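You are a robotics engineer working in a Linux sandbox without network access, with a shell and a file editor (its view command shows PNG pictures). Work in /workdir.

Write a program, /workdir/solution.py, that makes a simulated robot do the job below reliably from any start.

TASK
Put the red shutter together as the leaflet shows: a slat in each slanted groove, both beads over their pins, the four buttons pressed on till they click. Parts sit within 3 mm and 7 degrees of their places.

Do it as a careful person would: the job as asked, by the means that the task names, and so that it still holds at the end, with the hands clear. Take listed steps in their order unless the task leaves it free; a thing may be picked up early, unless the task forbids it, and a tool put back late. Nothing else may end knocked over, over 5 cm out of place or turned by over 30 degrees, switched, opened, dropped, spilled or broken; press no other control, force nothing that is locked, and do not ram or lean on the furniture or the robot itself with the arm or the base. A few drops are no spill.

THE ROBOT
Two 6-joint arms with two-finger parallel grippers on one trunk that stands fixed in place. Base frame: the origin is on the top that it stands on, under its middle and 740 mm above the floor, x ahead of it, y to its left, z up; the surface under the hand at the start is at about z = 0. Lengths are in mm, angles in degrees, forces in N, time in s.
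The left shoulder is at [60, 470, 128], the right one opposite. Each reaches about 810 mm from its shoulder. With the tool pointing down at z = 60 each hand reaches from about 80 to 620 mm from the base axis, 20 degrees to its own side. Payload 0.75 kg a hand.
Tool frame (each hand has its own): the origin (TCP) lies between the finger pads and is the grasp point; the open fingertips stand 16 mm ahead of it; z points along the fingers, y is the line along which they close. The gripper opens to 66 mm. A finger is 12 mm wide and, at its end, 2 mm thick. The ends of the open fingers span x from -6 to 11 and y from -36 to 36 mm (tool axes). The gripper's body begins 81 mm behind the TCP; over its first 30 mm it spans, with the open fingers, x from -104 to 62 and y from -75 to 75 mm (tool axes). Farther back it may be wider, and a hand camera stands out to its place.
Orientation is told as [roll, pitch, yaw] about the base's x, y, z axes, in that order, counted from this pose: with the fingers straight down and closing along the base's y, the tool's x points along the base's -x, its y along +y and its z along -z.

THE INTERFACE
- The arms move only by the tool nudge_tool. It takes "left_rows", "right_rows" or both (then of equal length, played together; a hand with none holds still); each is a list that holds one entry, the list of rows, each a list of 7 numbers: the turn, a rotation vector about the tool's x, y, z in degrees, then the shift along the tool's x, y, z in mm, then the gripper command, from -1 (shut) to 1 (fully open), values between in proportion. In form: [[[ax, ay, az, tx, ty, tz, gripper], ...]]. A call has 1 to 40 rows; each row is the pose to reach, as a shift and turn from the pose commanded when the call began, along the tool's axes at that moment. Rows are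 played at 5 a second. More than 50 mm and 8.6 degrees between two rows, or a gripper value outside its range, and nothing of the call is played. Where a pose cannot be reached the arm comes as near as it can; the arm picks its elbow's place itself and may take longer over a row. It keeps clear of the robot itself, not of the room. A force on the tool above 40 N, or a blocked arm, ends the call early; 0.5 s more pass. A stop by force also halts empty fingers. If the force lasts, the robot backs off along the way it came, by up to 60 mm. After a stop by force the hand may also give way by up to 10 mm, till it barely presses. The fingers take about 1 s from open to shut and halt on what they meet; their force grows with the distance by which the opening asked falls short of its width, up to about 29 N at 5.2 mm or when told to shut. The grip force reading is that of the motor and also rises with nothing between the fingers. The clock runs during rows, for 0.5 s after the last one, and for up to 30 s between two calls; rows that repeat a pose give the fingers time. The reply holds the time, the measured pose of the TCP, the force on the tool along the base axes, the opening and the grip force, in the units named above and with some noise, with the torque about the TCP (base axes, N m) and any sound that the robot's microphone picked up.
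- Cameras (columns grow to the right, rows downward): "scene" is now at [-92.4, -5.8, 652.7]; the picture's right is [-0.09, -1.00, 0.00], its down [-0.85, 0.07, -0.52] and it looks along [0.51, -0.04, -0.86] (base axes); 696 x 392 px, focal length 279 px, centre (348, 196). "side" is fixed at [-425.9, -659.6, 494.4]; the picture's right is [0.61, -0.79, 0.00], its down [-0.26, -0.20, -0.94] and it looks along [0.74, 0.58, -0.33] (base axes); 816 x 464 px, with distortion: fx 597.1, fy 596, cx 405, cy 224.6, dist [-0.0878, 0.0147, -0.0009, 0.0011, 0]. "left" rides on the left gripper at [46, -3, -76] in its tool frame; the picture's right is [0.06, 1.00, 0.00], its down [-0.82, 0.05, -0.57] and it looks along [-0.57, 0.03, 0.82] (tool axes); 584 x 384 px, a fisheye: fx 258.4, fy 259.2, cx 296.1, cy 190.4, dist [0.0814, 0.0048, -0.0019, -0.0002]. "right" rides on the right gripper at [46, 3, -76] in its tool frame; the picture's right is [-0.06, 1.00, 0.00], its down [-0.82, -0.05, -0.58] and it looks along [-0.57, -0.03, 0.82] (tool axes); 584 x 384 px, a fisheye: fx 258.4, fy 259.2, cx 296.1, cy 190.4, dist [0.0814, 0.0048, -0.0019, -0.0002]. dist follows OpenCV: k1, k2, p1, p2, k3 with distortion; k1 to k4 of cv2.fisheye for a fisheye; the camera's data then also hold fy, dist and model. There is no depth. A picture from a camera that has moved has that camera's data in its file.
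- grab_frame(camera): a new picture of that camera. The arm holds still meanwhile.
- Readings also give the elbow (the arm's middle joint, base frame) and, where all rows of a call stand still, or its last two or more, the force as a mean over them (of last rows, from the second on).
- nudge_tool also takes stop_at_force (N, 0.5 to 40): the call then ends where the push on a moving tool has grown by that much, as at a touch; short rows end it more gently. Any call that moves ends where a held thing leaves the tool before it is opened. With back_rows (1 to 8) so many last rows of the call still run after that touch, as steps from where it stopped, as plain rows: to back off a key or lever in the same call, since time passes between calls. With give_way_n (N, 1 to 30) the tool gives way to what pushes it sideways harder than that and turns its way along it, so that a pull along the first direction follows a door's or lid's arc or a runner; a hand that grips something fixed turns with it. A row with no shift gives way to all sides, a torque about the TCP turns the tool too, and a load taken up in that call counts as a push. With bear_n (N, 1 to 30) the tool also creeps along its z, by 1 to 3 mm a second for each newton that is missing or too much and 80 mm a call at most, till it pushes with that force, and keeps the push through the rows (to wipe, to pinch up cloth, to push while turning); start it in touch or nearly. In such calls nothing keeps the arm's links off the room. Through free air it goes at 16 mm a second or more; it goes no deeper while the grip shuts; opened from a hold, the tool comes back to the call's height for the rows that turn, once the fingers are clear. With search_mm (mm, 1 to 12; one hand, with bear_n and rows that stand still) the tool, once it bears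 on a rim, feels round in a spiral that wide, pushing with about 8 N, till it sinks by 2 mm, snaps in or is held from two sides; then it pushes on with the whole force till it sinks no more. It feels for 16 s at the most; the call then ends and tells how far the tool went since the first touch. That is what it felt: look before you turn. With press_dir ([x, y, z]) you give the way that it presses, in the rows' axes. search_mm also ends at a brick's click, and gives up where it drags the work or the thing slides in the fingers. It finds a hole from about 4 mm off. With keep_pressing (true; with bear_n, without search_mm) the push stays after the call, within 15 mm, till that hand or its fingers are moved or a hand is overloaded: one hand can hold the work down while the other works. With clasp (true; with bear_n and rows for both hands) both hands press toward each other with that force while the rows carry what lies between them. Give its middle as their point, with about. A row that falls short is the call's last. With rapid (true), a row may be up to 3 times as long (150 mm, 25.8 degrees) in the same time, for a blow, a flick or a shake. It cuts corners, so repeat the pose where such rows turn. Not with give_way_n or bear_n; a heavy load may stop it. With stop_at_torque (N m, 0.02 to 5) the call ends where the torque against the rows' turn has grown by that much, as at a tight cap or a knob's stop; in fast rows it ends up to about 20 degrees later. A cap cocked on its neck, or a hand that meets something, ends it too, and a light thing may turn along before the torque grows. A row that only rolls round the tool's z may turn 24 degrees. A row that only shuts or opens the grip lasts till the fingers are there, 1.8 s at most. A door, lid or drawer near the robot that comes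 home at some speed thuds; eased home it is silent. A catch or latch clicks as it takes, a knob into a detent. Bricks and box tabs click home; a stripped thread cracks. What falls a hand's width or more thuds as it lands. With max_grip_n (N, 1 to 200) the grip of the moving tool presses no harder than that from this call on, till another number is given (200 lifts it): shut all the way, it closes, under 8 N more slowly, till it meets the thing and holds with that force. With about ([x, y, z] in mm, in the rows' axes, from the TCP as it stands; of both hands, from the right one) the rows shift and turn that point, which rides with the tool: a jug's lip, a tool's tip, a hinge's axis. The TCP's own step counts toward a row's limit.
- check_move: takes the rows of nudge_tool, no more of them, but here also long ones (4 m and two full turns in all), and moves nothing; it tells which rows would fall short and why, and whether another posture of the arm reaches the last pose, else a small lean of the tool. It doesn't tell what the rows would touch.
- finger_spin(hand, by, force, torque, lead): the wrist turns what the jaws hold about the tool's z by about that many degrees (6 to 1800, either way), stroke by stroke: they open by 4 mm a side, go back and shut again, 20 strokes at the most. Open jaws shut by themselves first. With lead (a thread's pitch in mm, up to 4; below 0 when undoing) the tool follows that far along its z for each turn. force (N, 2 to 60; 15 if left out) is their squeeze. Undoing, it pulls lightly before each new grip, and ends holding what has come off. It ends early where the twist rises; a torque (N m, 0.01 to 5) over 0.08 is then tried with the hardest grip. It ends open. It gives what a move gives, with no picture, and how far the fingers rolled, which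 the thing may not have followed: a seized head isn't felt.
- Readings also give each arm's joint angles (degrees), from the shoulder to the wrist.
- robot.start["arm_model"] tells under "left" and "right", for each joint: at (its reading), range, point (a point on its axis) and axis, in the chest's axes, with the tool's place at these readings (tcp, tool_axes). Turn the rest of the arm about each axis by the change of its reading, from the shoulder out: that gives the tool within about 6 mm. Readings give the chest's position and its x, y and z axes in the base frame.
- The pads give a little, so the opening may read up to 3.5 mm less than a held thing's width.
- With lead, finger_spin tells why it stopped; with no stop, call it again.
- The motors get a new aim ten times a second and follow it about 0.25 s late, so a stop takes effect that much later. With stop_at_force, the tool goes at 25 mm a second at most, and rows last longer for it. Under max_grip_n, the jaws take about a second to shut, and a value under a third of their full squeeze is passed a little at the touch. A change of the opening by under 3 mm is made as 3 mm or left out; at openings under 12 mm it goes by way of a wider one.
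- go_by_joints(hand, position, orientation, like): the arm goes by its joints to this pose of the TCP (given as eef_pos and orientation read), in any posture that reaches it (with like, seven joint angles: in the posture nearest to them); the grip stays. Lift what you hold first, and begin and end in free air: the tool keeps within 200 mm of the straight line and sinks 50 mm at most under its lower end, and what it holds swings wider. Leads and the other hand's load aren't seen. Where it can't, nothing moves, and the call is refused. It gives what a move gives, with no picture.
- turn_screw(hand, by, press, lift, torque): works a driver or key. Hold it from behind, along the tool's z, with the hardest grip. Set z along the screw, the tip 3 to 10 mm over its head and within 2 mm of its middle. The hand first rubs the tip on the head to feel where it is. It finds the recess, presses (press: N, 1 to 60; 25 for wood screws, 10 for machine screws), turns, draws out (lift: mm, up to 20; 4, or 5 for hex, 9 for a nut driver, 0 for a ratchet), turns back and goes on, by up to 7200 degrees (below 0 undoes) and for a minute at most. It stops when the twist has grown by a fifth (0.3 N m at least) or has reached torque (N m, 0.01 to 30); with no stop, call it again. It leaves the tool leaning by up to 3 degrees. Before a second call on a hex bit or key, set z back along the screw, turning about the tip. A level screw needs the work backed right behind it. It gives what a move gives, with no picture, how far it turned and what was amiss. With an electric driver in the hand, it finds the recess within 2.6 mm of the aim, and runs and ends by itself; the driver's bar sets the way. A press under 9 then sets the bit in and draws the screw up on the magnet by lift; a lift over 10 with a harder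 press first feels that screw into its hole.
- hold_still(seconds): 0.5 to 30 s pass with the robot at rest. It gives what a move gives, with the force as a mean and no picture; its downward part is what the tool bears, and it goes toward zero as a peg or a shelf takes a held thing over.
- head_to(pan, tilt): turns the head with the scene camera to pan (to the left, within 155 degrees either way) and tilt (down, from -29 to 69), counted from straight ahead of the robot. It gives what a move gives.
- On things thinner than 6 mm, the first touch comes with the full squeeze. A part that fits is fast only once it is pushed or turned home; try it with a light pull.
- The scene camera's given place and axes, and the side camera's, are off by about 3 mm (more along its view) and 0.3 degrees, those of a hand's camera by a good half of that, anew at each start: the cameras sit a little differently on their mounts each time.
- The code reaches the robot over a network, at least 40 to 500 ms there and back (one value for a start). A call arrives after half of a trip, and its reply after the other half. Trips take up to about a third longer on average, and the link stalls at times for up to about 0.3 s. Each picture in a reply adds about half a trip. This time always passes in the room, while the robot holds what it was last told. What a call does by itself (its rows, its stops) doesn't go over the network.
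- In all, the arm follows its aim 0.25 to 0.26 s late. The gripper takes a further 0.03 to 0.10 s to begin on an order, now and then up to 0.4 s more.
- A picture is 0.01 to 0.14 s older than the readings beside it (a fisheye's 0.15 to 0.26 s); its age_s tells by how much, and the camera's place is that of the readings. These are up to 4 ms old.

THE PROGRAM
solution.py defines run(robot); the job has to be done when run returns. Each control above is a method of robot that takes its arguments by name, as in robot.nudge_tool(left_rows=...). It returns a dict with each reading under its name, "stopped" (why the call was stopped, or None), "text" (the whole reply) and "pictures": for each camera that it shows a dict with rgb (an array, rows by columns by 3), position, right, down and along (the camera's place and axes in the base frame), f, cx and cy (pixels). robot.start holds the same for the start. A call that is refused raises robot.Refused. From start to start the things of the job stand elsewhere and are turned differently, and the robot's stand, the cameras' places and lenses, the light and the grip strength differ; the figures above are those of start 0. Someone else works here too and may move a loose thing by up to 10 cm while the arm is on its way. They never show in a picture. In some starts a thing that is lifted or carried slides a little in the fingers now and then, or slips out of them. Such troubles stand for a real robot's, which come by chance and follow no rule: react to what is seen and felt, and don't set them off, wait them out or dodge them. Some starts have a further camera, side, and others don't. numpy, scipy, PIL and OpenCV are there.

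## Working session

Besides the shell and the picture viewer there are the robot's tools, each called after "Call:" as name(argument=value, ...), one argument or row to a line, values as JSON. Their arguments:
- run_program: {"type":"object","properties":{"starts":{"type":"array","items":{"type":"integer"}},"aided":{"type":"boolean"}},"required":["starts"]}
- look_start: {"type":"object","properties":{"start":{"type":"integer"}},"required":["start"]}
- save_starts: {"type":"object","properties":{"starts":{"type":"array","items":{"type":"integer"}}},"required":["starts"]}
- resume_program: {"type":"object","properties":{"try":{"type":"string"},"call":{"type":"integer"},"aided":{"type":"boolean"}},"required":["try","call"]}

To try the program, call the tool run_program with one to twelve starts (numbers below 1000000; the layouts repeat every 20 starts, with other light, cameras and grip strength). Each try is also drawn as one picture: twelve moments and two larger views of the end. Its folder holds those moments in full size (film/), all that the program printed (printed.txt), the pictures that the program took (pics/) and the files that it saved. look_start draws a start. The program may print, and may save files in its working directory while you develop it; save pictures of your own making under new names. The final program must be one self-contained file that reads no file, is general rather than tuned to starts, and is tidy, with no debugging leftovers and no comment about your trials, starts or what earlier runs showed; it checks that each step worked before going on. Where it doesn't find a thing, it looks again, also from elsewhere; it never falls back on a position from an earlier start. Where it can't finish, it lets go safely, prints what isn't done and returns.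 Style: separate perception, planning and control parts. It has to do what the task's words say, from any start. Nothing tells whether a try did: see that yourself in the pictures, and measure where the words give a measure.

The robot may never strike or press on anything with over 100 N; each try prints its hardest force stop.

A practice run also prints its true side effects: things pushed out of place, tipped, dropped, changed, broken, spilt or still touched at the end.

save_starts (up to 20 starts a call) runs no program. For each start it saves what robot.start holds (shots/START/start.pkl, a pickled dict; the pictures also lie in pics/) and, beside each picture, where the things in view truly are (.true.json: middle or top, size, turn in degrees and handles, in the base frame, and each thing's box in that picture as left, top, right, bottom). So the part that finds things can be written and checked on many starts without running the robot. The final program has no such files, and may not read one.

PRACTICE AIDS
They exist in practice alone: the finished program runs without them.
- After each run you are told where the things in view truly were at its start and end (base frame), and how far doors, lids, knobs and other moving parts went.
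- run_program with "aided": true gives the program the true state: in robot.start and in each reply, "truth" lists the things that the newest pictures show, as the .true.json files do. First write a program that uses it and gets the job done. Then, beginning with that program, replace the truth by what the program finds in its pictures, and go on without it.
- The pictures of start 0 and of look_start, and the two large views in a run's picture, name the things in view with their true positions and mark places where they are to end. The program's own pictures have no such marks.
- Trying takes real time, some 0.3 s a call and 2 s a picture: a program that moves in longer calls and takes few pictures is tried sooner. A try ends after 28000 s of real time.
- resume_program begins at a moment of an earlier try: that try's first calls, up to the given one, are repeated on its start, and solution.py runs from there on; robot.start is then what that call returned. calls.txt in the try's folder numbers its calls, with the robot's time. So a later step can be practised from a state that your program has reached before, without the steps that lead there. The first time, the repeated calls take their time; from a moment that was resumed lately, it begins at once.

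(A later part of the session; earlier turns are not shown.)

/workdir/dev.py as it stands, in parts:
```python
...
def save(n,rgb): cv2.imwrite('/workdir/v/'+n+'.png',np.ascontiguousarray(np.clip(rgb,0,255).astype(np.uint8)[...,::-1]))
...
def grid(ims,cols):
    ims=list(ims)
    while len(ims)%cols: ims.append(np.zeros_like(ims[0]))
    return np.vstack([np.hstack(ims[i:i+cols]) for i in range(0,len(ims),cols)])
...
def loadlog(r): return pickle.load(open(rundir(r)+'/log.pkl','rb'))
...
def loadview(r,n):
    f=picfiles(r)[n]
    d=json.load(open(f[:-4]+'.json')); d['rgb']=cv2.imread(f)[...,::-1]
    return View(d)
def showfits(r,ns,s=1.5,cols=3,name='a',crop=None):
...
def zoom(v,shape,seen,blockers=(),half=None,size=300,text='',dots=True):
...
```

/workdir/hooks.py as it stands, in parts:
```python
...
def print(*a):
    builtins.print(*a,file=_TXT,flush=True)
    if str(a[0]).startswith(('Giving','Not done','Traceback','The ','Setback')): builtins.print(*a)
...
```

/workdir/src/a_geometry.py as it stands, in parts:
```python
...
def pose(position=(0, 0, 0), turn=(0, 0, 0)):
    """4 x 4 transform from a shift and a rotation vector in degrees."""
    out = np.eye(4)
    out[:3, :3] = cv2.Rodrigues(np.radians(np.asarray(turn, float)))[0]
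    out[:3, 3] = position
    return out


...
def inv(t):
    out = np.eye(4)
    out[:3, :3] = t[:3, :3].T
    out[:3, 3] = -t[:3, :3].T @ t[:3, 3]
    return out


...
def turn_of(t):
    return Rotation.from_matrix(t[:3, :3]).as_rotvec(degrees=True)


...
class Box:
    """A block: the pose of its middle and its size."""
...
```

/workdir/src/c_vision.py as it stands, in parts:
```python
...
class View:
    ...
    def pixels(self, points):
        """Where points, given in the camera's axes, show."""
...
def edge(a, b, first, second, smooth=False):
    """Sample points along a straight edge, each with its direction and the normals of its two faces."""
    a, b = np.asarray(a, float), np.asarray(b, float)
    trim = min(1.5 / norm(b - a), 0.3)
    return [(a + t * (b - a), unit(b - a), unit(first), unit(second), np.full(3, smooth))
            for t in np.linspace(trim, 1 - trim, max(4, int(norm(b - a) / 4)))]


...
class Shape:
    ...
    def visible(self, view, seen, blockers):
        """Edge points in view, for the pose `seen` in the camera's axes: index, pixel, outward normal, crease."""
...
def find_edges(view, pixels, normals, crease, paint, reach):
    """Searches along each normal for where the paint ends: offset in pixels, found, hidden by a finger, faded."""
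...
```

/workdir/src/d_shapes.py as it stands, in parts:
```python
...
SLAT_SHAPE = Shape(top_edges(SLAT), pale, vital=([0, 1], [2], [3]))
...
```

```bash
cd /workdir && cat runs/026_start33/log.txt | cut -c1-170 | grep -v "^ *\[" | head -190
```

```text
c31 p12 look slat [317. 319.  24.] lacking 4
c34 p13 look slat [ 460. -358.   24.] lacking 0
c36 p14 look bead [234. -95.  16.] lacking 0
c39 p15 look button [298. 452.   8.] lacking 3
c42 p16 look button [ 114. -366.    8.] lacking 2
c45 p17 look button [192. 282.   8.] lacking 1
c48 p18 look button [ 254. -316.    8.] lacking 0
c48 p18 TAKE slat [ 455. -426.   24.] -> [   0. -108.   32.] right 0 t=126
   stand d -1.0 calls 3 F [-6.5, -7.0, 10.7]
   p20 held d [0.2 0.1 0.2 0.  0.3 0.1] 72/0.96 
   above [ 0.5  0.4 47.7  0.   0.1  0. ] right
   p21 stage [ 0.4  0.1 30.6  0.2  0.2 -0.2] F [0.5, -0.5, 2.6] d [-0.2 -0.1  0.  -0.   0.  -0. ] 63/0.92 
   p22 stage [-0.2 -0.2 17.5 -0.   0.3  0.1] F [-3.8, -2.3, 2.2] d [-0.3  0.1  0.   0.   0.  -0.1] 53/0.86 
   last [-0.2 -0.2 17.5 -0.   0.3  0.1] F [-3.8, -2.3, 2.2]
   p23 seated -1.0 426/0.96 52/0.82/0.88
c68 p23 TAKE slat [ 457. -392.   24.] -> [  0. -76.  32.] right 0 t=165
   stand d -1.0 calls 3 F [-3.3, -4.5, 9.8]
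   p25 held d [ 0.5  0.   0.8 -0.2  0.6  0. ] 65/0.90/0.93 
   above [ 0.1 -0.9 47.  -0.1 -0.   0. ] right
   p26 stage [ 0.  -0.4 31.2 -0.1 -0.2 -0.1] F [-5.0, -4.2, 0.3] d [ 0.   0.  -0.   0.  -0.1  0. ] 63/0.86 
   p27 stage [-0.  -0.3 18.4 -0.  -0.2 -0.1] F [-4.9, -4.6, 1.1] d [ 0.   0.  -0.1 -0.  -0.1 -0. ] 63/0.91 
   last [-0.  -0.3 18.4 -0.  -0.2 -0.1] F [-4.9, -4.6, 1.1]
   p28 seated 13.4 410/0.94 50/0.79/0.00 59/0.81
   push 5.0 [393.9, -120.8, 63.1] [-2.7, -6.7, 7.3]
   push 10.0 [394.0, -120.5, 63.1] [-4.0, -10.1, 12.6]
Setback: a slat had to be pushed home.
   p29 seated 7.3 427/0.96 47/0.78/0.00 64/0.86/0.87
   push 5.103209260917062 [393.7, -121.2, 62.5] [-8.3, -7.9, 8.8]
   push 10.206418521834124 [394.1, -120.4, 62.8] [-7.9, -11.3, 12.7]
Setback: a slat had to be pushed home.
   p30 seated 0.1 429/0.96 72/0.94
c105 p30 TAKE slat [ 460. -358.   24.] -> [  0. -43.  32.] right 0 t=233
   stand d -1.1 calls 3 F [-5.1, -6.7, 8.4]
   p32 held d [ 0.2 -0.1  0.2 -0.   0.2  0.1] 66/0.92/0.93 
   above [ 0.1  0.5 47.6  0.2 -0.  -0.1] right
   p33 stage [ 0.3  0.  30.9  0.1  0.1  0.1] F [-5.9, -5.7, 0.5] d [-0.1  0.   0.  -0.   0.  -0. ] 67/0.94 
   p34 stage [-0.1 -0.1 18.2  0.1  0.2  0. ] F [-5.0, -5.9, 1.7] d [-0.2 -0.   0.  -0.   0.   0. ] 63/0.93 
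   last [-0.1 -0.1 18.2  0.1  0.2  0. ] F [-5.0, -5.9, 1.7]
   p35 seated -0.1 411/0.96 72/0.93
c127 p35 TAKE slat [ 463. -324.   24.] -> [  0. -10.  32.] right 0 t=274
   stand d -1.1 calls 3 F [-6.0, -6.5, 4.9]
   p37 held d [ 0.4 -0.   0.1 -0.   0.2  0.1] 62/0.87/0.90 
   above [-0.3 -0.7 47.1 -0.   0.1 -0.1] right
   p38 stage [ 0.3 -0.1 31.4 -0.  -0.1 -0. ] F [-3.6, -3.3, 1.9] d [ 0.1  0.1 -0.1 -0.  -0.2 -0.1] 68/0.95 
   p39 stage [-0.6 -0.3 18.3  0.1 -0.   0. ] F [-3.9, -4.7, 1.8] d [-0.1 -0.   0.  -0.   0.   0. ] 60/0.87 
   last [-0.6 -0.3 18.3  0.1 -0.   0. ] F [-3.9, -4.7, 1.8]
   p40 seated -0.1 403/0.95 69/0.92/0.93
c146 p40 TAKE slat [320. 354.  24.] -> [ 0. 23. 32.] left 0 t=310
c152 p41  PASS
   p42 offered [ 0.   0.  -0.1 -0.   0.1 -0.1] 84/0.98/0.99
   stand d -0.7 calls 3 F [-6.6, -8.1, 4.1]
   p43 held d [ 0.2 -0.1  0.2 -0.   0.3  0. ] 58/0.84/0.89 
   above [-0.1 -0.1 46.5 -0.   0.1 -0.2] right
   p44 stage [-0.3 -0.2 31.4 -0.1  0.1 -0. ] F [-4.8, -6.6, 0.6] d [-0.1  0.1  0.  -0.  -0.  -0.1] 65/0.90 
   p45 stage [-0.1 -0.3 17.9 -0.1  0.1  0. ] F [-4.2, -7.0, 1.5] d [ 0.  0.  0. -0.  0. -0.] 62/0.91 
   last [-0.1 -0.3 17.9 -0.1  0.1  0. ] F [-4.2, -7.0, 1.5]
   p46 seated 0.2 351/0.93 71/0.93
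c174 p46 TAKE slat [317. 320.  24.] -> [ 0. 56. 32.] left 0 t=380
c180 p47  PASS
   p48 offered [ 0.   0.1 -0.2 -0.   0.1 -0.1] 85/0.99
   stand d -0.7 calls 3 F [-6.9, -8.7, 4.5]
   p49 held d [-0.6 -0.2  0.2 -0.   0.2  0.1] 63/0.90/0.95 
   above [ 0.1  0.5 47.1  0.1 -0.  -0.3] right
   p50 stage [-0.4 -0.3 31.   0.2  0.3 -0.1] F [-5.2, -6.8, 0.3] d [-0.2  0.1  0.1 -0.   0.1 -0.1] 67/0.93 
   p51 stage [-0.2 -0.3 18.9  0.2  0.2 -0. ] F [-6.0, -7.0, 0.3] d [-0.   0.   0.1 -0.   0.1  0. ] 59/0.86 
   last [-0.2 -0.3 18.9  0.2  0.2 -0. ] F [-6.0, -7.0, 0.3]
   p52 seated -0.3 331/0.94 69/0.93
c205 p52 TAKE slat [315. 286.  24.] -> [ 0. 90. 32.] left 0 t=457
c211 p53  PASS
   p54 offered [ 0.4  0.4 -0.3 -0.   0.1 -0. ] 84/0.98/0.99
   stand d -1.0 calls 3 F [-3.4, -7.3, 3.6]
   p55 held d [ 0.9 -0.   0.2 -0.   0.2 -0. ] 64/0.89/0.93 
   above [-0.4 -0.1 47.   0.   0.1 -0.3] right
   p56 stage [-0.4 -0.2 31.2  0.   0.1  0. ] F [-5.0, -7.7, 1.6] d [-0.   0.1  0.  -0.   0.  -0. ] 58/0.87 
   p57 stage [-0.7 -0.2 18.   0.   0.1  0.1] F [-6.2, -8.6, -0.2] d [-0.  -0.   0.  -0.   0.  -0.1] 57/0.86 
   last [-0.7 -0.2 18.   0.   0.1  0.1] F [-6.2, -8.6, -0.2]
   p58 seated -0.2 294/0.92 63/0.88/0.88
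c233 p58 TAKE slat [312. 252.  24.] -> [  0. 122.  32.] left 0 t=527
c239 p59  PASS
   p60 offered [-0.   0.3  0.2 -0.   0.1  0. ] 85/0.99
   stand d -0.2 calls 3 F [-5.7, -9.4, 3.2]
   p61 held d [-0.7 -0.2  0.  -0.  -0.   0.1] 60/0.86/0.90 
   above [ 0.3 -0.6 46.7 -0.  -0.3  0. ] right
   p62 stage [-0.5 -0.1 31.3  0.  -0.  -0.1] F [-5.4, -9.5, 0.4] d [-0.1  0.1  0.1 -0.   0.1  0. ] 57/0.87 
   p63 stage [-0.5 -0.2 17.7  0.1  0.1 -0. ] F [-7.1, -9.9, 0.1] d [ 0.  0.  0. -0.  0. -0.] 63/0.92 
   last [-0.5 -0.2 17.7  0.1  0.1 -0. ] F [-7.1, -9.9, 0.1]
   p64 seated -0.3 273/0.92 74/0.97
c263 p64 TAKE slat [310. 218.  24.] -> [  0. 156.  32.] left 0 t=603
c269 p65  PASS
   p66 offered [-0.7  0.6 -0.  -0.   0.1  0.1] 84/0.98
   stand d -0.6 calls 3 F [-6.4, -12.3, 3.7]
   p67 held d [ 0.3  0.  -0.6 -0.2 -0.6  0. ] 55/0.82/0.86 
   above [-0.1  0.3 46.7  0.   0.1 -0.1] right
   p68 stage [-0.2 -0.2 30.   0.3  0.9 -0. ] F [-7.7, -12.6, 0.2] d [ 0.1  0.1  0.9 -0.2  0.7 -0. ] 53/0.83/0.84 
   p69 stage [ 0.9  0.8 19.4  0.2  0.1  0. ] F [-0.7, -4.1, 2.7] d [ 0.  -0.1 -0.1 -0.  -0.1  0.1] 51/0.87/0.88 
   last [ 0.9  0.8 19.4  0.2  0.1  0. ] F [-0.7, -4.1, 2.7]
   p70 seated -1.1 260/0.95 58/0.91
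c292 p70 TAKE bead [235. -95.  16.] -> [86.  0. 56.] right 0 t=677
   p72 held d [ 0.9 -0.1 -0.9  0.   0.3 -0.1] 184/0.91 183/0.90 173/0.81 188/0.95 171/0.79 164/0.72 
   above [-0.2 -0.  24.8  0.   0.2  0.2] right
   p73 stage [ 0.   0.3 12.8  0.3  0.3  0.2] F [0.5, 0.5, 2.2] d [ 0.1  0.  -0.2  0.   0.1  0. ] 185/0.94 185/0.94 158/0.79 166/0.80 158/0.77 150/0.69 
   p74 stage [ 1.3  0.   3.3  0.1 -0.1  0.1] F [5.1, 4.1, 1.5] d [-0.9 -0.   0.3 -0.2 -0.   0. ] 150/0.73 153/0.74 148/0.73 140/0.66 135/0.64 122/0.42 
   last [ 1.3  0.   3.3  0.1 -0.1  0.1] F [5.1, 4.1, 1.5]
c309 p74 TAKE bead [187. -89.  16.] -> [-86.   0.  56.] right 0 t=716
   p76 held d [ 0.8 -0.2 -0.9 -0.   0.3 -0. ] 185/0.95 184/0.95 169/0.79 186/0.96 170/0.80 167/0.74 
   above [ 0.7 -0.2 26.  -0.1 -0.3 -0.1] right
   p77 stage [-0.5  0.3 11.5  0.1  0.1 -0.1] F [1.3, 0.9, 2.5] d [ 0.2 -0.   0.3 -0.  -0.   0.1] 206/0.91 207/0.90 184/0.80 190/0.83 186/0.80 179/0.71 
   p78 stage [-0.6  0.1  1.3  0.   0.  -0.2] F [0.1, 0.1, 3.1] d [ 0.1  0.   0.   0.   0.  -0. ] 165/0.74 160/0.72 152/0.65 153/0.67 158/0.67 137/0.55 
   last [-0.6  0.1  1.3  0.   0.  -0.2] F [0.1, 0.1, 3.1]
c327 p78 TAKE button [ 251. -314.    8.] -> [  86. -130.   68.] right 0 t=755
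Setback: a button is not where it was.
c331 p80 look button [ 251. -314.    0.] lacking 1
c335 p82 look button [ 118. -364.    8.] lacking 0
c335 p82 TAKE button [ 291. -352.    8.] -> [  86. -130.   68.] right 0 t=780
   stand d 0.3 calls 3 F [3.0, 1.0, 15.9]
   p84 held d [ 0.3 -0.2 -0.   0.   0.  -0. ] 29/0.83 
   above [ 0.5 -0.2 14.5 -0.1 -0.1 -0.2] right
   p85 stage [ 0.9  0.3  2.7  0.  -0.3  0.2] F [-4.9, -3.0, 4.8] d [0. 0. 0. 0. 0. 0.] 21/0.60 NOFIT
   last [ 0.9  0.3  2.7  0.  -0.3  0.2] F [-4.9, -3.0, 4.8]
   push 7.000000000000001 [477.1, -155.4, 92.1] [0.8, -0.2, 13.1]
c359 p85 TAKE button [295. 450.   8.] -> [ 86. 130.  68.] left 0 t=835
   stand d -0.2 calls 3 F [0.7, -1.1, 12.8]
   p87 held d [ 0.2  0.1 -0.   0.   0.   0. ] 29/0.85 
   above [ 0.  -0.4 12.8 -0.1  0.1 -0.1] left
   p88 stage [-0.1 -0.1  8.2 -0.  -0.4 -0. ] F [8.0, -7.3, 3.6] d [ 0.3  0.  -0.4  0.1 -0.1 -0. ] 25/0.81 
   MISS
Setback: a button missed its seat.
c376 p88  SET DOWN
   stand d 0.5 calls 3 F [-0.9, 0.4, 15.5]
c382 p88 TAKE button [460. 280.   8.] -> [ 86. 130.  68.] left 14 t=887
   stand d -0.2 calls 3 F [3.0, -2.5, 12.5]
   p90 held d [-0.   0.  -0.1  0.  -1.3  0.2] 31/0.78 
   above [ 0.4 -0.3 14.3  0.  -0.1  0. ] left
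   p91 stage [ 0.4  0.2  3.   0.  -0.4 -0. ] F [1.4, -1.6, 7.2] d [0. 0. 0. 0. 0. 0.] 25/0.66 NOFIT
   last [ 0.4  0.2  3.   0.  -0.4 -0. ] F [1.4, -1.6, 7.2]
   push 7.000000000000001 [481.1, 98.5, 93.0] [-4.9, 4.2, 12.5]
   push 12.0 [480.8, 98.8, 92.1] [-0.9, 0.5, 17.7]
c403 p91 TAKE button [ 112. -365.    8.] -> [ -86. -130.   68.] right -28 t=930
   stand d -0.1 calls 3 F [2.7, 3.0, 16.4]
   p93 held d [0. 0. 0. 0. 0. 0.] 22/0.69 NOFIT
   above [ 0.3  0.2 14.4  0.1 -0.1 -0.1] right
   p94 stage [ 0.5  0.1  1.9  0.1 -0.2  0.1] F [1.7, 1.8, 3.7] d [0. 0. 0. 0. 0. 0.] 21/0.70 NOFIT
   last [ 0.5  0.1  1.9  0.1 -0.2  0.1] F [1.7, 1.8, 3.7]
   push 7.000000000000001 [305.4, -153.3, 90.2] [-1.1, -0.1, 11.9]
   push 12.0 [305.1, -153.1, 89.9] [1.8, 3.0, 18.1]
   push 17.0 [305.1, -153.0, 88.9] [2.7, 2.4, 25.9]
c429 p94 TAKE button [188. 281.   8.] -> [-86. 130.  68.] left 0 t=985
   stand d 0.1 calls 3 F [-5.6, 6.4, 12.3]
   p96 held d [ 0.2 -0.  -0.  -0.   0.1 -0. ] 34/0.89 
   above [-0.1 -0.2 14.5 -0.  -0.1 -0.1] left
   p97 stage [ 0.1  0.6  1.5 -0.1  0.2  0.1] F [0.6, -1.3, 6.8] d [-0.  0. -0. -0.  0.  0.] 34/0.94 
   last [ 0.1  0.6  1.5 -0.1  0.2  0.1] F [0.6, -1.3, 6.8]
   push 7.000000000000001 [307.7, 100.9, 92.2] [2.4, -3.2, 12.5]
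   push 12.0 [307.7, 101.2, 91.3] [-0.1, 0.2, 17.3]
END real 951 cpu 127
```

```bash
cd /workdir && python3 -c "
from dev import *
showfits('026_start33',[28,29,30],1.3,2)
" && cat runs/026_start29/log.txt | cut -c1-150 | grep -v "^ *\[" | grep -v "stage\|above\|last\|held d" | head -150
```

```text
c31 p12 look slat [ 453. -375.   24.] lacking 7
c34 p13 look slat [378. 277.  24.] lacking 2
c38 p14 look slat [-142. -507.   24.] lacking 2
c41 p15 look slat [-138. -346.   24.] lacking 2
c44 p16 look slat [166. 574.  24.] lacking 2
c46 p17 look slat [-136.  358.   24.] lacking 2
c48 p18 look slat [-78. 578.  24.] lacking 2
c51 p19 look slat [ 534. -307.   24.] lacking 1
c54 p20 look slat [-136.  582.   24.] lacking 1
c57 p21 look slat [ 166. -574.   24.] lacking 1
c59 p22 look flat slat [-140. -492.    4.] lacking 1
c63 p23 look flat slat [  6. 558.  46.] lacking 1
c65 p24 look flat slat [-14. 589.   4.] lacking 1
c67 p25 look flat slat [-97. 547.  46.] lacking 1
c70 p26 look flat slat [-110. -568.   24.] lacking 1
c72 p27 look flat slat [  10. -562.   46.] lacking 1
c74 p28 look flat slat [-145. -371.   24.] lacking 1
c76 p29 look flat slat [ 412. -306.   46.] lacking 1
c78 p30 look flat slat [ -65. -541.   46.] lacking 1
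c80 p31 look flat slat [ 471. -316.    4.] lacking 1
c82 p32 look flat slat [ 464. -367.    4.] lacking 1
c85 p33 look flat slat [406. 254.   4.] lacking 1
c87 p34 look flat slat [374. 238.  46.] lacking 1
c89 p35 look flat slat [-146.  384.    4.] lacking 1
c91 p36 look flat slat [-143.  351.   46.] lacking 1
c94 p37 look flat slat [ 361. -246.    4.] lacking 1
c97 p38 look flat slat [399. 323.   4.] lacking 1
c100 p39 look flat slat [ 330. -232.   46.] lacking 1
c103 p40 look flat slat [365. 203.   4.] lacking 1
c105 p41 look flat slat [332. 193.  46.] lacking 1
c108 p42 look flat slat [ 410. -268.    4.] lacking 1
c111 p43 look flat slat [367. 304.  46.] lacking 1
c114 p44 look bead [202. -66.  16.] lacking 0
c117 p45 look button [220. 284.   8.] lacking 3
c120 p46 look button [ 70. -92.   8.] lacking 2
c123 p47 look button [ 82. 126.   8.] lacking 1
c126 p48 look button [ 246. -360.    8.] lacking 1
c129 p49 look button [140. 210.   8.] lacking 1
c129 p49 TAKE slat [ 438. -346.   29.] -> [   0. -108.   32.] right 0 t=732
   stand d 1.6 calls 3 F [-7.1, -8.8, 13.9]
   p54 seated 0.7 484/0.97 62/0.88
c151 p54 TAKE slat [ 396. -337.   24.] -> [  0. -76.  32.] right 0 t=774
Setback: a slat is not where it was.
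c155 p56 look slat flat slat [ 396. -337.    0.] lacking 3
c159 p58 look slat [ 421. -314.   24.] lacking 0
c159 p58 TAKE slat [ 419. -428.   38.] -> [  0. -76.  32.] right 0 t=811
Setback: a slat is not where it was.
c163 p60 look slat flat slat [ 419. -428.    0.] lacking 3
c167 p62 look slat [ 421. -314.   24.] lacking 0
c167 p62 TAKE slat [ 421. -315.   25.] -> [  0. -76.  32.] right 0 t=854
   stand d -0.1 calls 3 F [-5.1, -6.7, 8.7]
   p67 seated 13.4 474/0.97 51/0.73/0.00 70/0.88
   push 5.0 [342.8, -121.2, 61.8] [-3.2, -5.0, 7.0]
   push 10.0 [342.4, -120.4, 62.1] [-3.9, -9.2, 9.8]
Setback: a slat had to be pushed home.
   p68 seated -0.4 480/0.97 57/0.78
c195 p68 TAKE slat [ 426. -427.   25.] -> [  0. -43.  32.] right 0 t=905
Setback: a slat is not where it was.
c199 p70 look slat flat slat [ 426. -427.    0.] lacking 1
c204 p72 look slat [-142. -507.   24.] lacking 1
c207 p73 look slat [-138. -348.   24.] lacking 1
c209 p74 look slat [ 470. -404.   24.] lacking 0
c209 p74 TAKE slat [ 452. -375.   25.] -> [  0. -43.  32.] right 0 t=1014
   stand d -0.6 calls 3 F [-6.1, -7.4, 8.1]
   p79 seated 13.9 452/0.96 53/0.77/0.00 67/0.86
   push 5.0 [342.2, -88.4, 61.1] [-3.7, -6.0, 7.5]
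   push 10.0 [342.3, -88.0, 61.0] [-2.6, -9.7, 13.4]
Setback: a slat had to be pushed home.
   p80 seated 15.4 460/0.94 56/0.77/0.00 72/0.89
   push 5.099592851724683 [342.2, -88.0, 61.0] [-5.7, -7.9, 7.7]
   push 10.199185703449366 [342.1, -87.4, 61.1] [-7.8, -13.2, 13.0]
Setback: a slat had to be pushed home.
   p81 seated 22.8 466/0.96 55/0.76/0.00 63/0.82/0.83
   push 5.098446110987005 [341.7, -87.9, 60.9] [2.0, -3.2, 10.4]
   push 10.19689222197401 [341.7, -88.1, 60.7] [-1.0, -10.0, 15.9]
Setback: a slat had to be pushed home.
   p82 seated -0.1 448/0.94 59/0.80
c259 p82 TAKE slat [ 468. -404.   24.] -> [  0. -10.  32.] right 0 t=1107
   stand d -1.2 calls 3 F [0.0, -3.3, 7.2]
   p87 seated 0.4 436/0.94 56/0.78
c282 p87 TAKE slat [369. 379.  24.] -> [ 0. 23. 32.] left 0 t=1153
c288 p88  PASS
   p89 offered [-1.2 -1.1  0.6  0.  -0.  -0.3] 86/1.00
   stand d -0.8 calls 3 F [-1.2, -4.1, 7.3]
   p93 seated 0.1 395/0.94 74/0.91
c310 p93 TAKE slat [372. 345.  24.] -> [ 0. 56. 32.] left 0 t=1222
c316 p94  PASS
   p95 offered [-0.2 -0.9 -0.   0.   0.1 -0.3] 80/0.95
   stand d -1.0 calls 3 F [-4.7, -8.7, 6.3]
   p99 seated -0.1 361/0.94 79/0.98
c339 p99 TAKE slat [376. 311.  24.] -> [ 0. 90. 32.] left 0 t=1292
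c345 p100  PASS
   p101 offered [-0.2 -1.2 -0.   0.   0.1 -0.2] 78/0.94/0.95
   stand d -1.6 calls 4 F [-5.0, -9.8, 7.2]
   p105 seated -0.2 307/0.93 75/0.92
c372 p105 TAKE slat [379. 277.  24.] -> [  0. 122.  32.] left 0 t=1368
c378 p106  PASS
   p107 offered [ 0.  -1.   0.4  0.   0.1 -0.2] 64/0.83
   stand d -1.0 calls 3 F [-3.0, -7.9, 7.4]
   p111 seated 0.1 276/0.90 78/0.97
c401 p111 TAKE slat [383. 243.  24.] -> [  0. 156.  32.] left 0 t=1437
   stand d -0.5 calls 3 F [5.6, -10.6, 1.9]
   p116 seated -1.2 239/0.92 65/0.96
c424 p116 TAKE bead [152. -65.  16.] -> [86.  0. 56.] left 0 t=1481
c442 p120 TAKE bead [201. -66.  16.] -> [-86.   0.  56.] right 0 t=1524
c457 p124 TAKE button [218. 281.   8.] -> [ 86. 130.  68.] left 0 t=1560
   stand d -0.4 calls 3 F [1.3, -0.1, 13.0]
   push 7.000000000000001 [427.1, 98.6, 92.8] [7.3, -6.5, 15.6]
   push 12.000000000000002 [426.9, 98.9, 91.7] [-1.0, 0.6, 14.4]
c483 p127 TAKE button [ 69. -91.   8.] -> [ -86. -130.   68.] right 0 t=1620
   stand d -0.8 calls 3 F [-1.8, -1.8, 14.9]
   push 7.000000000000001 [253.6, -154.8, 91.8] [2.6, 3.5, 12.8]
   push 12.000000000000002 [253.2, -154.9, 91.0] [0.8, 1.8, 15.5]
c506 p130 TAKE button [ 79. 126.   8.] -> [-86. 130.  68.] left 0 t=1674
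   stand d -1.9 calls 4 F [-0.4, 3.3, 21.5]
   push 7.000000000000001 [252.9, 98.4, 91.5] [0.9, -0.7, 9.3]
c534 p135 look button [ 248. -362.    8.] lacking 1
c537 p136 look button [140. 208.   8.] lacking 1
c540 p137 look button [  60. -450.    0.] lacking 1
c542 p138 look button [  60. -270.    0.] lacking 1
c544 p139 look button [ 60. -90.   0.] lacking 1
c547 p140 look button [60. 90.  0.] lacking 1
c549 p141 look button [ 60. 270.   0.] lacking 1
c551 p142 look button [ 60. 450.   0.] lacking 1
c554 p143 look button [ 260. -450.    0.] lacking 1
c556 p144 look button [ 260. -270.    0.] lacking 1
c558 p145 look button [260. -90.   0.] lacking 1
c561 p146 look button [260.  90.   0.] lacking 1
c563 p147 look button [260. 270.   0.] lacking 1
c565 p148 look button [260. 450.   0.] lacking 1
c568 p149 look button [ 460. -450.    0.] lacking 1
c570 p150 look button [ 460. -270.    0.] lacking 1
c572 p151 look button [460. -90.   0.] lacking 1
c575 p152 look button [460.  90.   0.] lacking 1
c577 p153 look button [460. 270.   0.] lacking 1
c579 p154 look button [460. 450.   0.] lacking 1
Giving up: a button is not to be found.
Not done: 1 of 4 buttons are not in place.
END real 1917 cpu 734
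```

View /workdir/v/a.png

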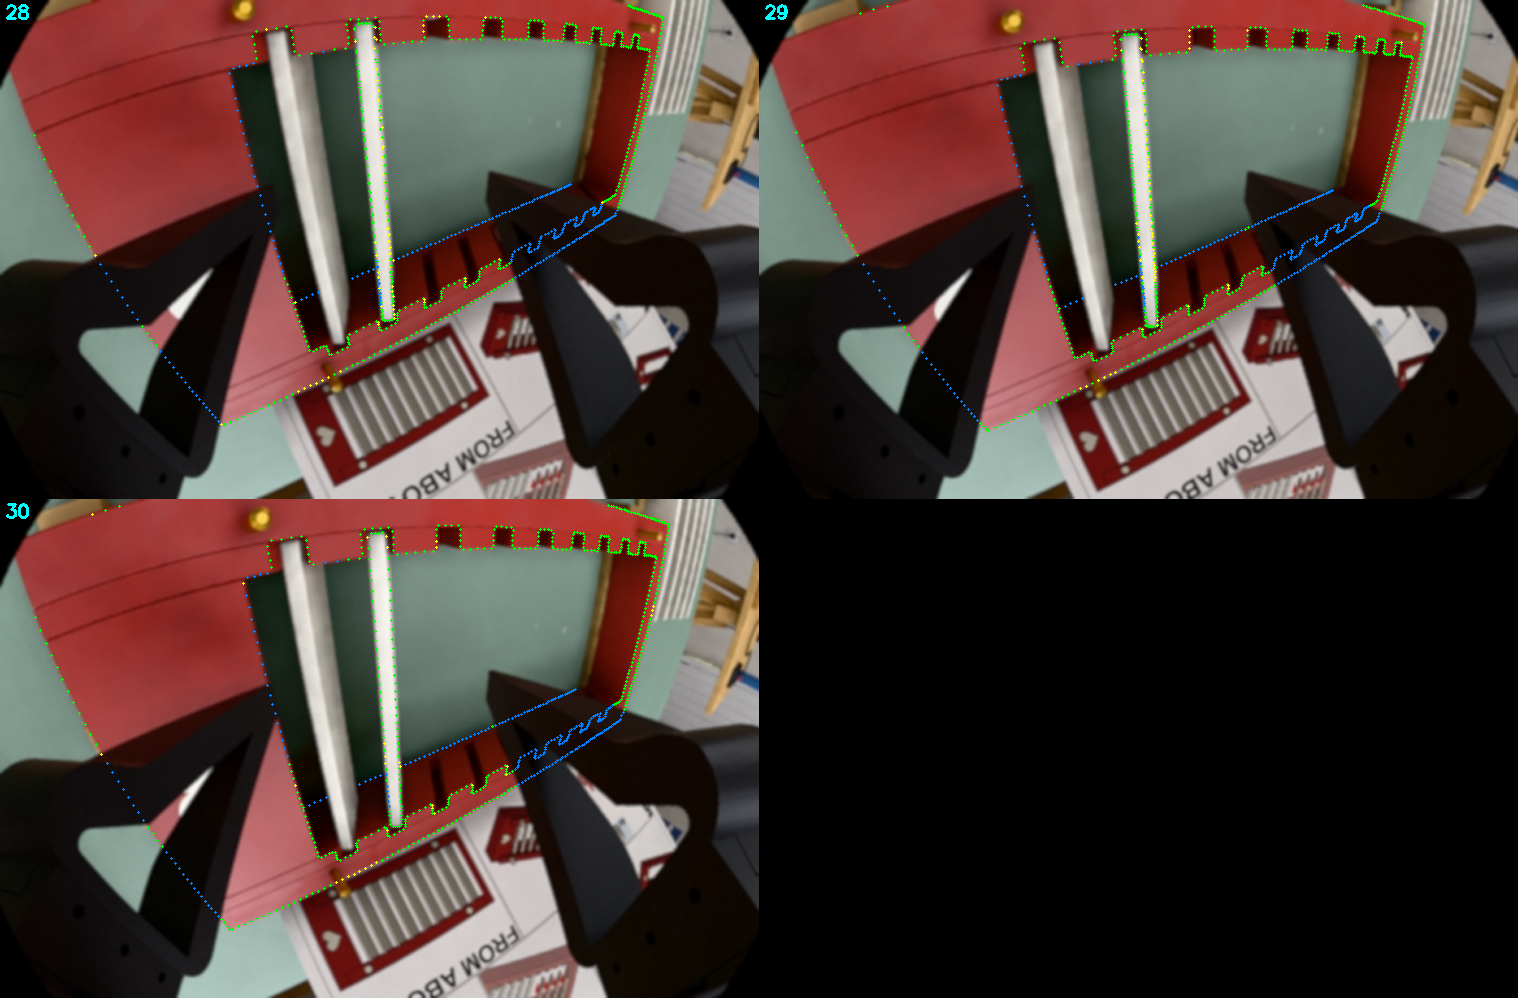

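```bash
cd /workdir && cat > t43.py <<'E'
from dev import *
import sys
ims=[]
for r,ns in (('026_start33',[28,29,30]),('026_start29',[67,79,80])):
    L=loadlog(r)
    for n in ns:
        v=loadview(r,n)
        ls=[l for l in L if l[0]=='fit' and l[1]==n and l[3]=='SLAT_SHAPE']
        l=ls[0]
        bl=[Box(a,b) for a,b in l[8]]
        idx,px,nr,cr=SLAT_SHAPE.visible(v,l[9],bl)
        off,found,hid,fad=find_edges(v,px,nr,cr,pale,2)
        print(r,n,'d',np.r_[(inv(l[7])@l[9])[:3,3],turn_of(inv(l[7])@l[9])].round(1))
        for e in range(4):
            m=SLAT_SHAPE.edge[idx]==e
            print('   ',e,m.sum(),'found',found[m].sum(),'hid',hid[m].sum(),'off',np.round(off[m][:8],1), 'med',np.median(off[m]).round(2) if m.any() else '')
        for end in (1,-1):
            ims.append(zoom(v,SLAT_SHAPE,l[9],bl,half=20,size=250,text='%d'%n) if 0 else None)
            s=l[9]@pose((end*79,0,18)); c=v.pixels(s[:3,3]); sc=6; M=np.array([[sc,0,125-sc*c[0]],[0,sc,125-sc*c[1]]])
            im=cv2.warpAffine(v.rgb,M,(250,250),flags=cv2.INTER_CUBIC).clip(0,255).astype(np.uint8)
            for p,o,f,h in zip(px,off,found,hid):
                cv2.circle(im,tuple(np.round(M@np.r_[p,1]).astype(int)),2,(0,255,0) if f and abs(o)<.8 else ((0,128,255) if h else (255,255,0)),-1)
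            ims[-1]=im
save('a',grid(ims,6))
E
python3 t43.py
```

```text
026_start33 28 d [ 0.4 -0.2 -0.9  0.1  0.2 -0. ]
    0 4 found 4 hid 2 off [-0.1  0.   0.   0. ] med 0.01
    1 4 found 4 hid 0 off [-0.3 -0.2 -0.   0.2] med -0.11
    2 39 found 34 hid 0 off [-0.7 -0.9 -0.8 -0.   1.7 -1.2  1.4  1.6] med 0.16
    3 39 found 27 hid 16 off [-0.7 -0.7 -0.4  0.  -0.1  0.1 -0.1 -0. ] med -0.05
026_start33 29 d [ 0.4  0.1 -1.2  1.2  0.1 -0. ]
    0 4 found 4 hid 1 off [0.1 0.2 0.2 0. ] med 0.14
    1 4 found 4 hid 0 off [-0.3 -0.4 -0.3 -0. ] med -0.3
    2 39 found 37 hid 0 off [-0.8 -0.9 -0.8 -0.6 -1.   1.5 -1.2  1.5] med 1.24
    3 39 found 26 hid 17 off [-0.7 -1.  -0.2 -0.3 -0.1 -0.2  0.3 -0.1] med -0.2
026_start33 30 d [ 0.4 -0.2 -0.5  0.   0.4 -0.1]
    0 4 found 4 hid 1 off [-0.1 -0.   0.   0. ] med 0.01
    1 4 found 4 hid 0 off [-0.4 -0.2 -0.  -0.1] med -0.12
    2 39 found 38 hid 0 off [-1.4 -1.1 -0.7 -0.1  0.3  0.3  0.3  0.2] med 0.12
    3 39 found 30 hid 10 off [-0.9 -0.7 -0.3  0.   0.1  0.1  0.   0.2] med 0.05
026_start29 67 d [-0.  -0.4 -0.5  0.1  0.2  0.1]
    0 4 found 4 hid 0 off [-0.2 -0.   0.   0. ] med -0.02
    1 4 found 4 hid 0 off [-0.3 -0.4  0.1  0.2] med -0.11
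    2 39 found 24 hid 0 off [ 0.1  0.3 -1.2 -1.6 -1.2 -1.2 -1.2 -0.4] med 0.28
    3 39 found 37 hid 4 off [-1.7 -1.3 -0.5 -0.1  0.   0.3  0.   0. ] med 0.12
026_start29 79 d [ 0.4 -0.3 -0.8  0.1  0.2  0. ]
    0 4 found 4 hid 0 off [-0.2 -0.   0.  -0.1] med -0.09
    1 4 found 4 hid 0 off [-0.4 -0.1 -0.1  0.3] med -0.11
    2 39 found 30 hid 0 off [-0.8 -0.3 -0.   1.7 -1.2 -1.8  1.6  1.7] med 0.51
    3 39 found 34 hid 7 off [-1.5 -1.  -0.2 -0.4 -0.1 -0.  -0.3 -0.1] med 0.06
026_start29 80 d [ 0.4 -0.4 -0.6  0.1  0.3  0. ]
    0 4 found 4 hid 0 off [-0.2 -0.1  0.  -0. ] med -0.03
    1 4 found 4 hid 0 off [-0.6 -0.5 -0.2  0.3] med -0.34
    2 39 found 22 hid 0 off [-0.4  0.1 -1.2 -1.8 -1.7  1.7 -1.2 -1.2] med 0.05
    3 39 found 38 hid 3 off [-1.5 -1.  -0.6 -0.1 -0.1 -0.1  0.1 -0. ] med 0.1
```

View /workdir/v/a.png

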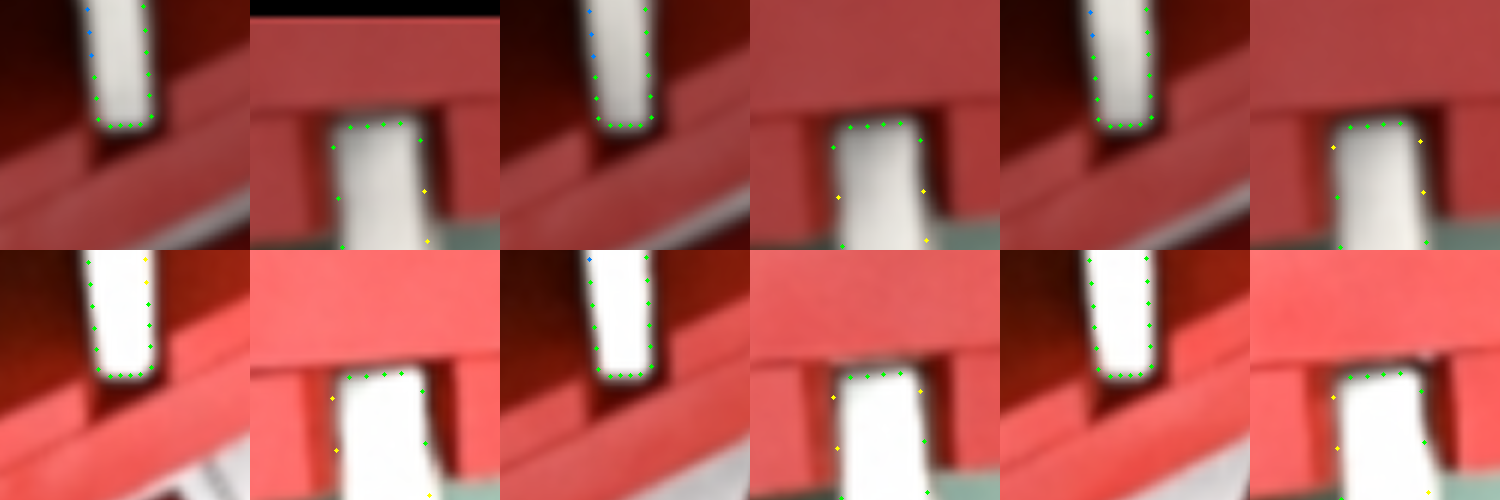

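```bash
cd /workdir && python3 -c "
from dev import *
r='026_start29'
ims=[cv2.resize(loadview(r,n).rgb,None,fx=1.2,fy=1.2) for n in (12,19,48,135,56,58)]
save('a',grid(ims,2))
for l in loadlog(r):
    if l[0]=='fit' and l[1] in (48,135,143,144): print(l[1],l[3],l[10],round(l[11],2),(l[12]@l[9])[:3,3].round(1),l[-1][:3,3].round(1))
"; ls runs/026_start29/pics | sed -n '12,18p'
```

```text
48 BUTTON_SHAPE 4 0.17 [ 164.1 -153.4    8.1] [ 172.5 -151.5    8. ]
48 CAP_SHAPE 2 0.13 [ 162.7 -138.1    8.1] [ 172.5 -151.5    8. ]
48 BUTTON_SHAPE 3 0.1 [ 166.4 -186.6    8. ] [ 172.5 -186.     8. ]
48 CAP_SHAPE 2 0.12 [ 161.6 -199.3    8. ] [ 172.5 -186.     8. ]
135 BUTTON_SHAPE 14 0.28 [ 151.6 -159.1    8. ] [ 152. -182.    8.]
135 CAP_SHAPE 15 0.42 [ 151.5 -159.     8. ] [ 152. -182.    8.]
143 BUTTON_SHAPE 3 0.08 [ 307.5 -255.6    7.8] [ 303.5 -262.5    8. ]
143 CAP_SHAPE 4 0.12 [ 307.2 -255.4    7.8] [ 303.5 -262.5    8. ]
143 BUTTON_SHAPE 11 0.28 [ 355.8 -349.5    7.8] [ 353.  -358.5    8. ]
143 CAP_SHAPE 16 0.48 [ 376.6 -338.     8.2] [ 353.  -358.5    8. ]
144 BUTTON_SHAPE 8 0.22 [ 167.4 -159.1    8. ] [ 168.5 -181.5    8. ]
144 CAP_SHAPE 5 0.19 [ 166.9 -159.1    8. ] [ 168.5 -181.5    8. ]
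009_left.png
012_left.json
012_left.png
014_left.json
014_left.png
017_left.json
017_left.png
```

View /workdir/v/a.png

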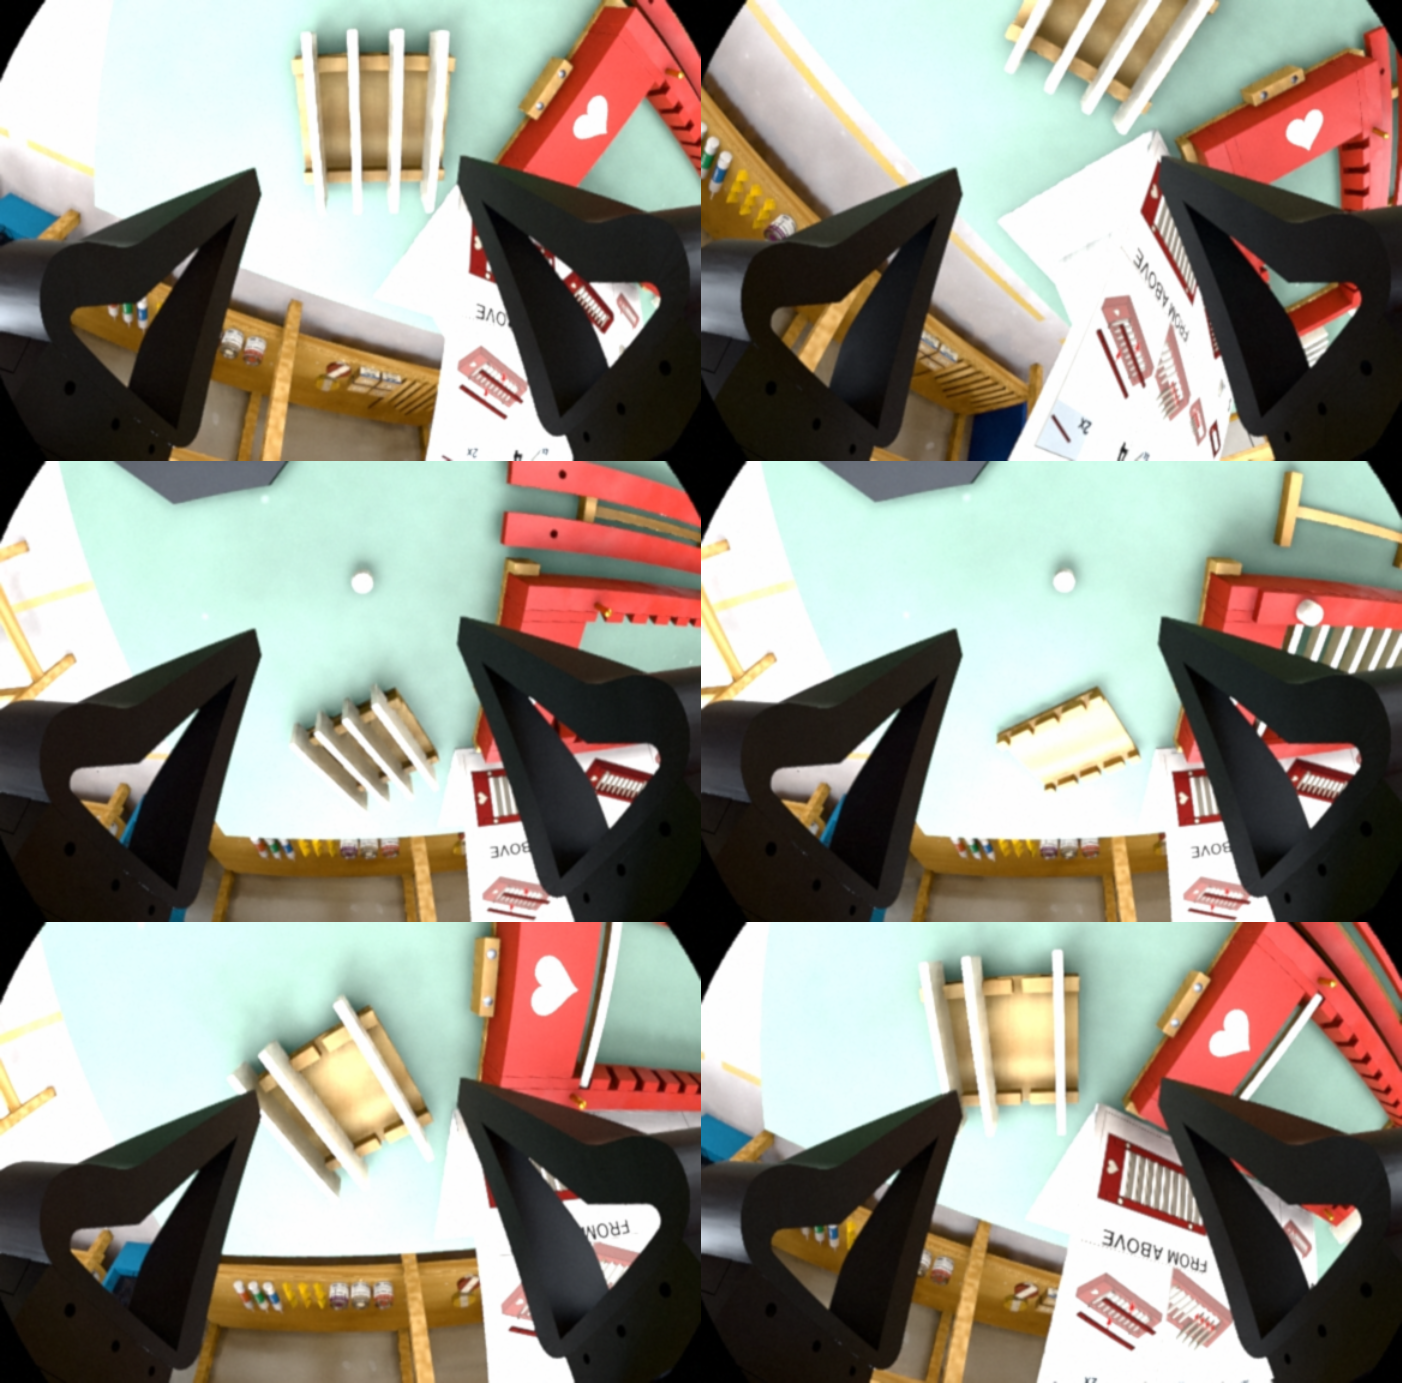

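```bash
cd /workdir && cat t41.py; echo ------; cat t42.py; echo -----; cat truth.py; cat mkres.py; cat smoke.py; cat mk.sh; ls runs/026_start29; ls shots
```

```text
# loose standing slats: logged guesses against truth
from dev import *
import truth,time
from multiprocessing import Pool
def job(r):
    k=int(r.split('start')[1])%20; T=[t for t in truth.things(k) if 'slat' in t['name']]
    C=np.array([t['centre'] for t in T]); L=loadlog(r); out=[]; seen=set()
    first_take=next(l[1] for l in L if l[0]=='fit' and l[3] in('HELD_SLAT_SHAPE',))
    G=[(l[12]@l[9])[:3,3] for l in L if l[0]=='fit' and l[3]=='SLAT_SHAPE' and l[11]>.9 and l[1]<first_take]
    D=np.array([g-C[np.argmin(np.linalg.norm(C-g,axis=1))] for g in G]); G=np.array(G)
    for s in (1,-1): C[C[:,1]*s>0]+=np.median(D[G[:,1]*s>0],0)
    for l in L:
        if l[0]=='fit' and l[3]=='SLAT_SHAPE' and l[2]!='scene' and abs(l[-1][2,3]-24)<2 and abs(l[-1][2,2])>.99 and l[1]<(first_take if 'start29' not in r else 60):
            v=loadview(r,l[1]); v.place=l[12]; g=l[-1]; bl=[Box(v.place@a,b) for a,b in l[8]]
            d0=apply(inv(g),C); d0=d0[np.argmin(np.abs(d0*[.2,1,1]).max(1))]
            near=abs(d0[0])<45 and abs(d0[1])<9
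            if not near and l[11]<.45: continue
            for i,sp in enumerate(LYING['slat']):
                f=fit_part(v,[SLAT_SHAPE],g,[sp],bl)
                if f: break
            if f:
                d=apply(inv(f.place),C); d=d[np.argmin(np.abs(d*[.2,1,1]).max(1))]
                out.append((r,l[1],'ok' if np.abs(d).max()<3.5 else 'BAD',i,d0.round(),d.round(1),f.count,round(f.share,2),round(f.fair,2),round(l[11],2)))
            else: out.append((r,l[1],'MISSED' if near else 'none',9,d0.round(),round(l[11],2)))
    return out
if __name__=='__main__':
    R=sum(Pool(2).map(job,[os.path.basename(d) for d in sorted(glob.glob('runs/024_*'))]),[])
    import collections; print(collections.Counter((r[2],r[3]) for r in R))
    for r in R:
        if r[2] in('BAD','MISSED') or r[3]==1: print(*r)
------
from dev import *
ims=[]
for r,n in [('024_start21',12),('024_start25',12),('024_start27',12),('024_start29',16),('024_start29',39),('024_start29',58)]:
    L=loadlog(r); v=loadview(r,n); items=[]
    for l in L:
        if l[0]=='fit' and l[3]=='SLAT_SHAPE' and l[1]==n and l[11]>.45:
            v.place=l[12]; f=fit_part(v,[SLAT_SHAPE],l[-1],LYING['slat'],[Box(v.place@a,b) for a,b in l[8]])
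            if f: items.append((SLAT_SHAPE,f.seen))
    ims.append(overlay(v,items,1.2))
save('a',grid(ims,3))
-----
import json,glob,pickle,numpy as np
def things(s):
    th={}
    for f in glob.glob(f'/workdir/shots/{s}/pics/*.true.json'):
        for t in json.load(open(f))['things']:
            th[(t['name'],tuple(t['centre']))]=t
    return [th[k] for k in sorted(th)]
def start(s): return pickle.load(open(f'/workdir/shots/{s}/start.pkl','rb'))
if __name__=='__main__':
  for s in range(20):
    T=things(s)
    g=lambda n:[t for t in T if n in t['name']]
    sl=np.array([t['centre'] for t in g('shutter slat')])
    out=[]
    for side in (sl[sl[:,1]>0],sl[sl[:,1]<0]):
        side=side[np.argsort(side[:,1])]; d=side[-1]-side[0]
        out.append((len(side),side.mean(0)[:2].round().tolist(),round(np.degrees(np.arctan2(-d[0],d[1]))),round(np.hypot(d[0],d[1])/(len(side)-1),1)))
    print(s,'F',[(t['centre'][:2],t['yaw']) for t in g('frame')],'B',[(t['centre'][:2],t['yaw']) for t in g('bead')][:1],out,[tuple(int(v) for v in t['centre'][:2]) for t in g('button')], set(t['name'] for t in T)-{'cover bead','shutter slat','wooden button','red shutter frame'})
# mkres.py run [call] : lists the snapshots, or writes res.py for the one at that call
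import sys,pickle,base64,zlib
start,S=pickle.load(open('/workdir/runs/'+sys.argv[1]+'/snaps.pkl','rb'))
if len(sys.argv)<3:
    print(' '.join('%d:%d%s%s'%(s['n'],sum(p[3] for p in s['parts']),'h'*any(a[3] is not None for a in s['arms']),'u'*bool(s['unchecked'])) for s in S))
else:
    s=[s for s in S if s['n']==int(sys.argv[2])][-1]
    open('/workdir/res.py','w').write("\nimport base64,zlib\nSTART,SNAP=pickle.loads(zlib.decompress(base64.b64decode(%r)))\ndef go(robot): (step if 'step' in globals() else carry_on)(restore(robot,START,SNAP))\n"%base64.b64encode(zlib.compress(pickle.dumps((start,s)))))
import os,truth; os.chdir('/tmp')
exec(open('/workdir/solution.py').read())
class R:
    class Refused(Exception): pass
    start=truth.start(5)
J=Job(R()); v=View(R.start['pictures']['scene']); assert J.bench.find_frame(v)
for form in SIZES: builtins.print(form,[p.place[:3,3].round().tolist() for p in J.bench.hints(v,form)][:12])
#!/bin/sh
# dev build: mk.sh [extra files...]
cd /workdir; cat src/*.py hooks.py "$@" > solution.py; echo "SETBACKS=${SB:-6}" >> solution.py; python3 -c "import ast;ast.parse(open('solution.py').read())"
calls.txt
film
film.png
log.pkl
log.txt
pics
printed.txt
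snaps.pkl
solution.py
0
1
10
11
12
13
14
15
16
17
18
19
2
3
4
5
6
7
8
9
```

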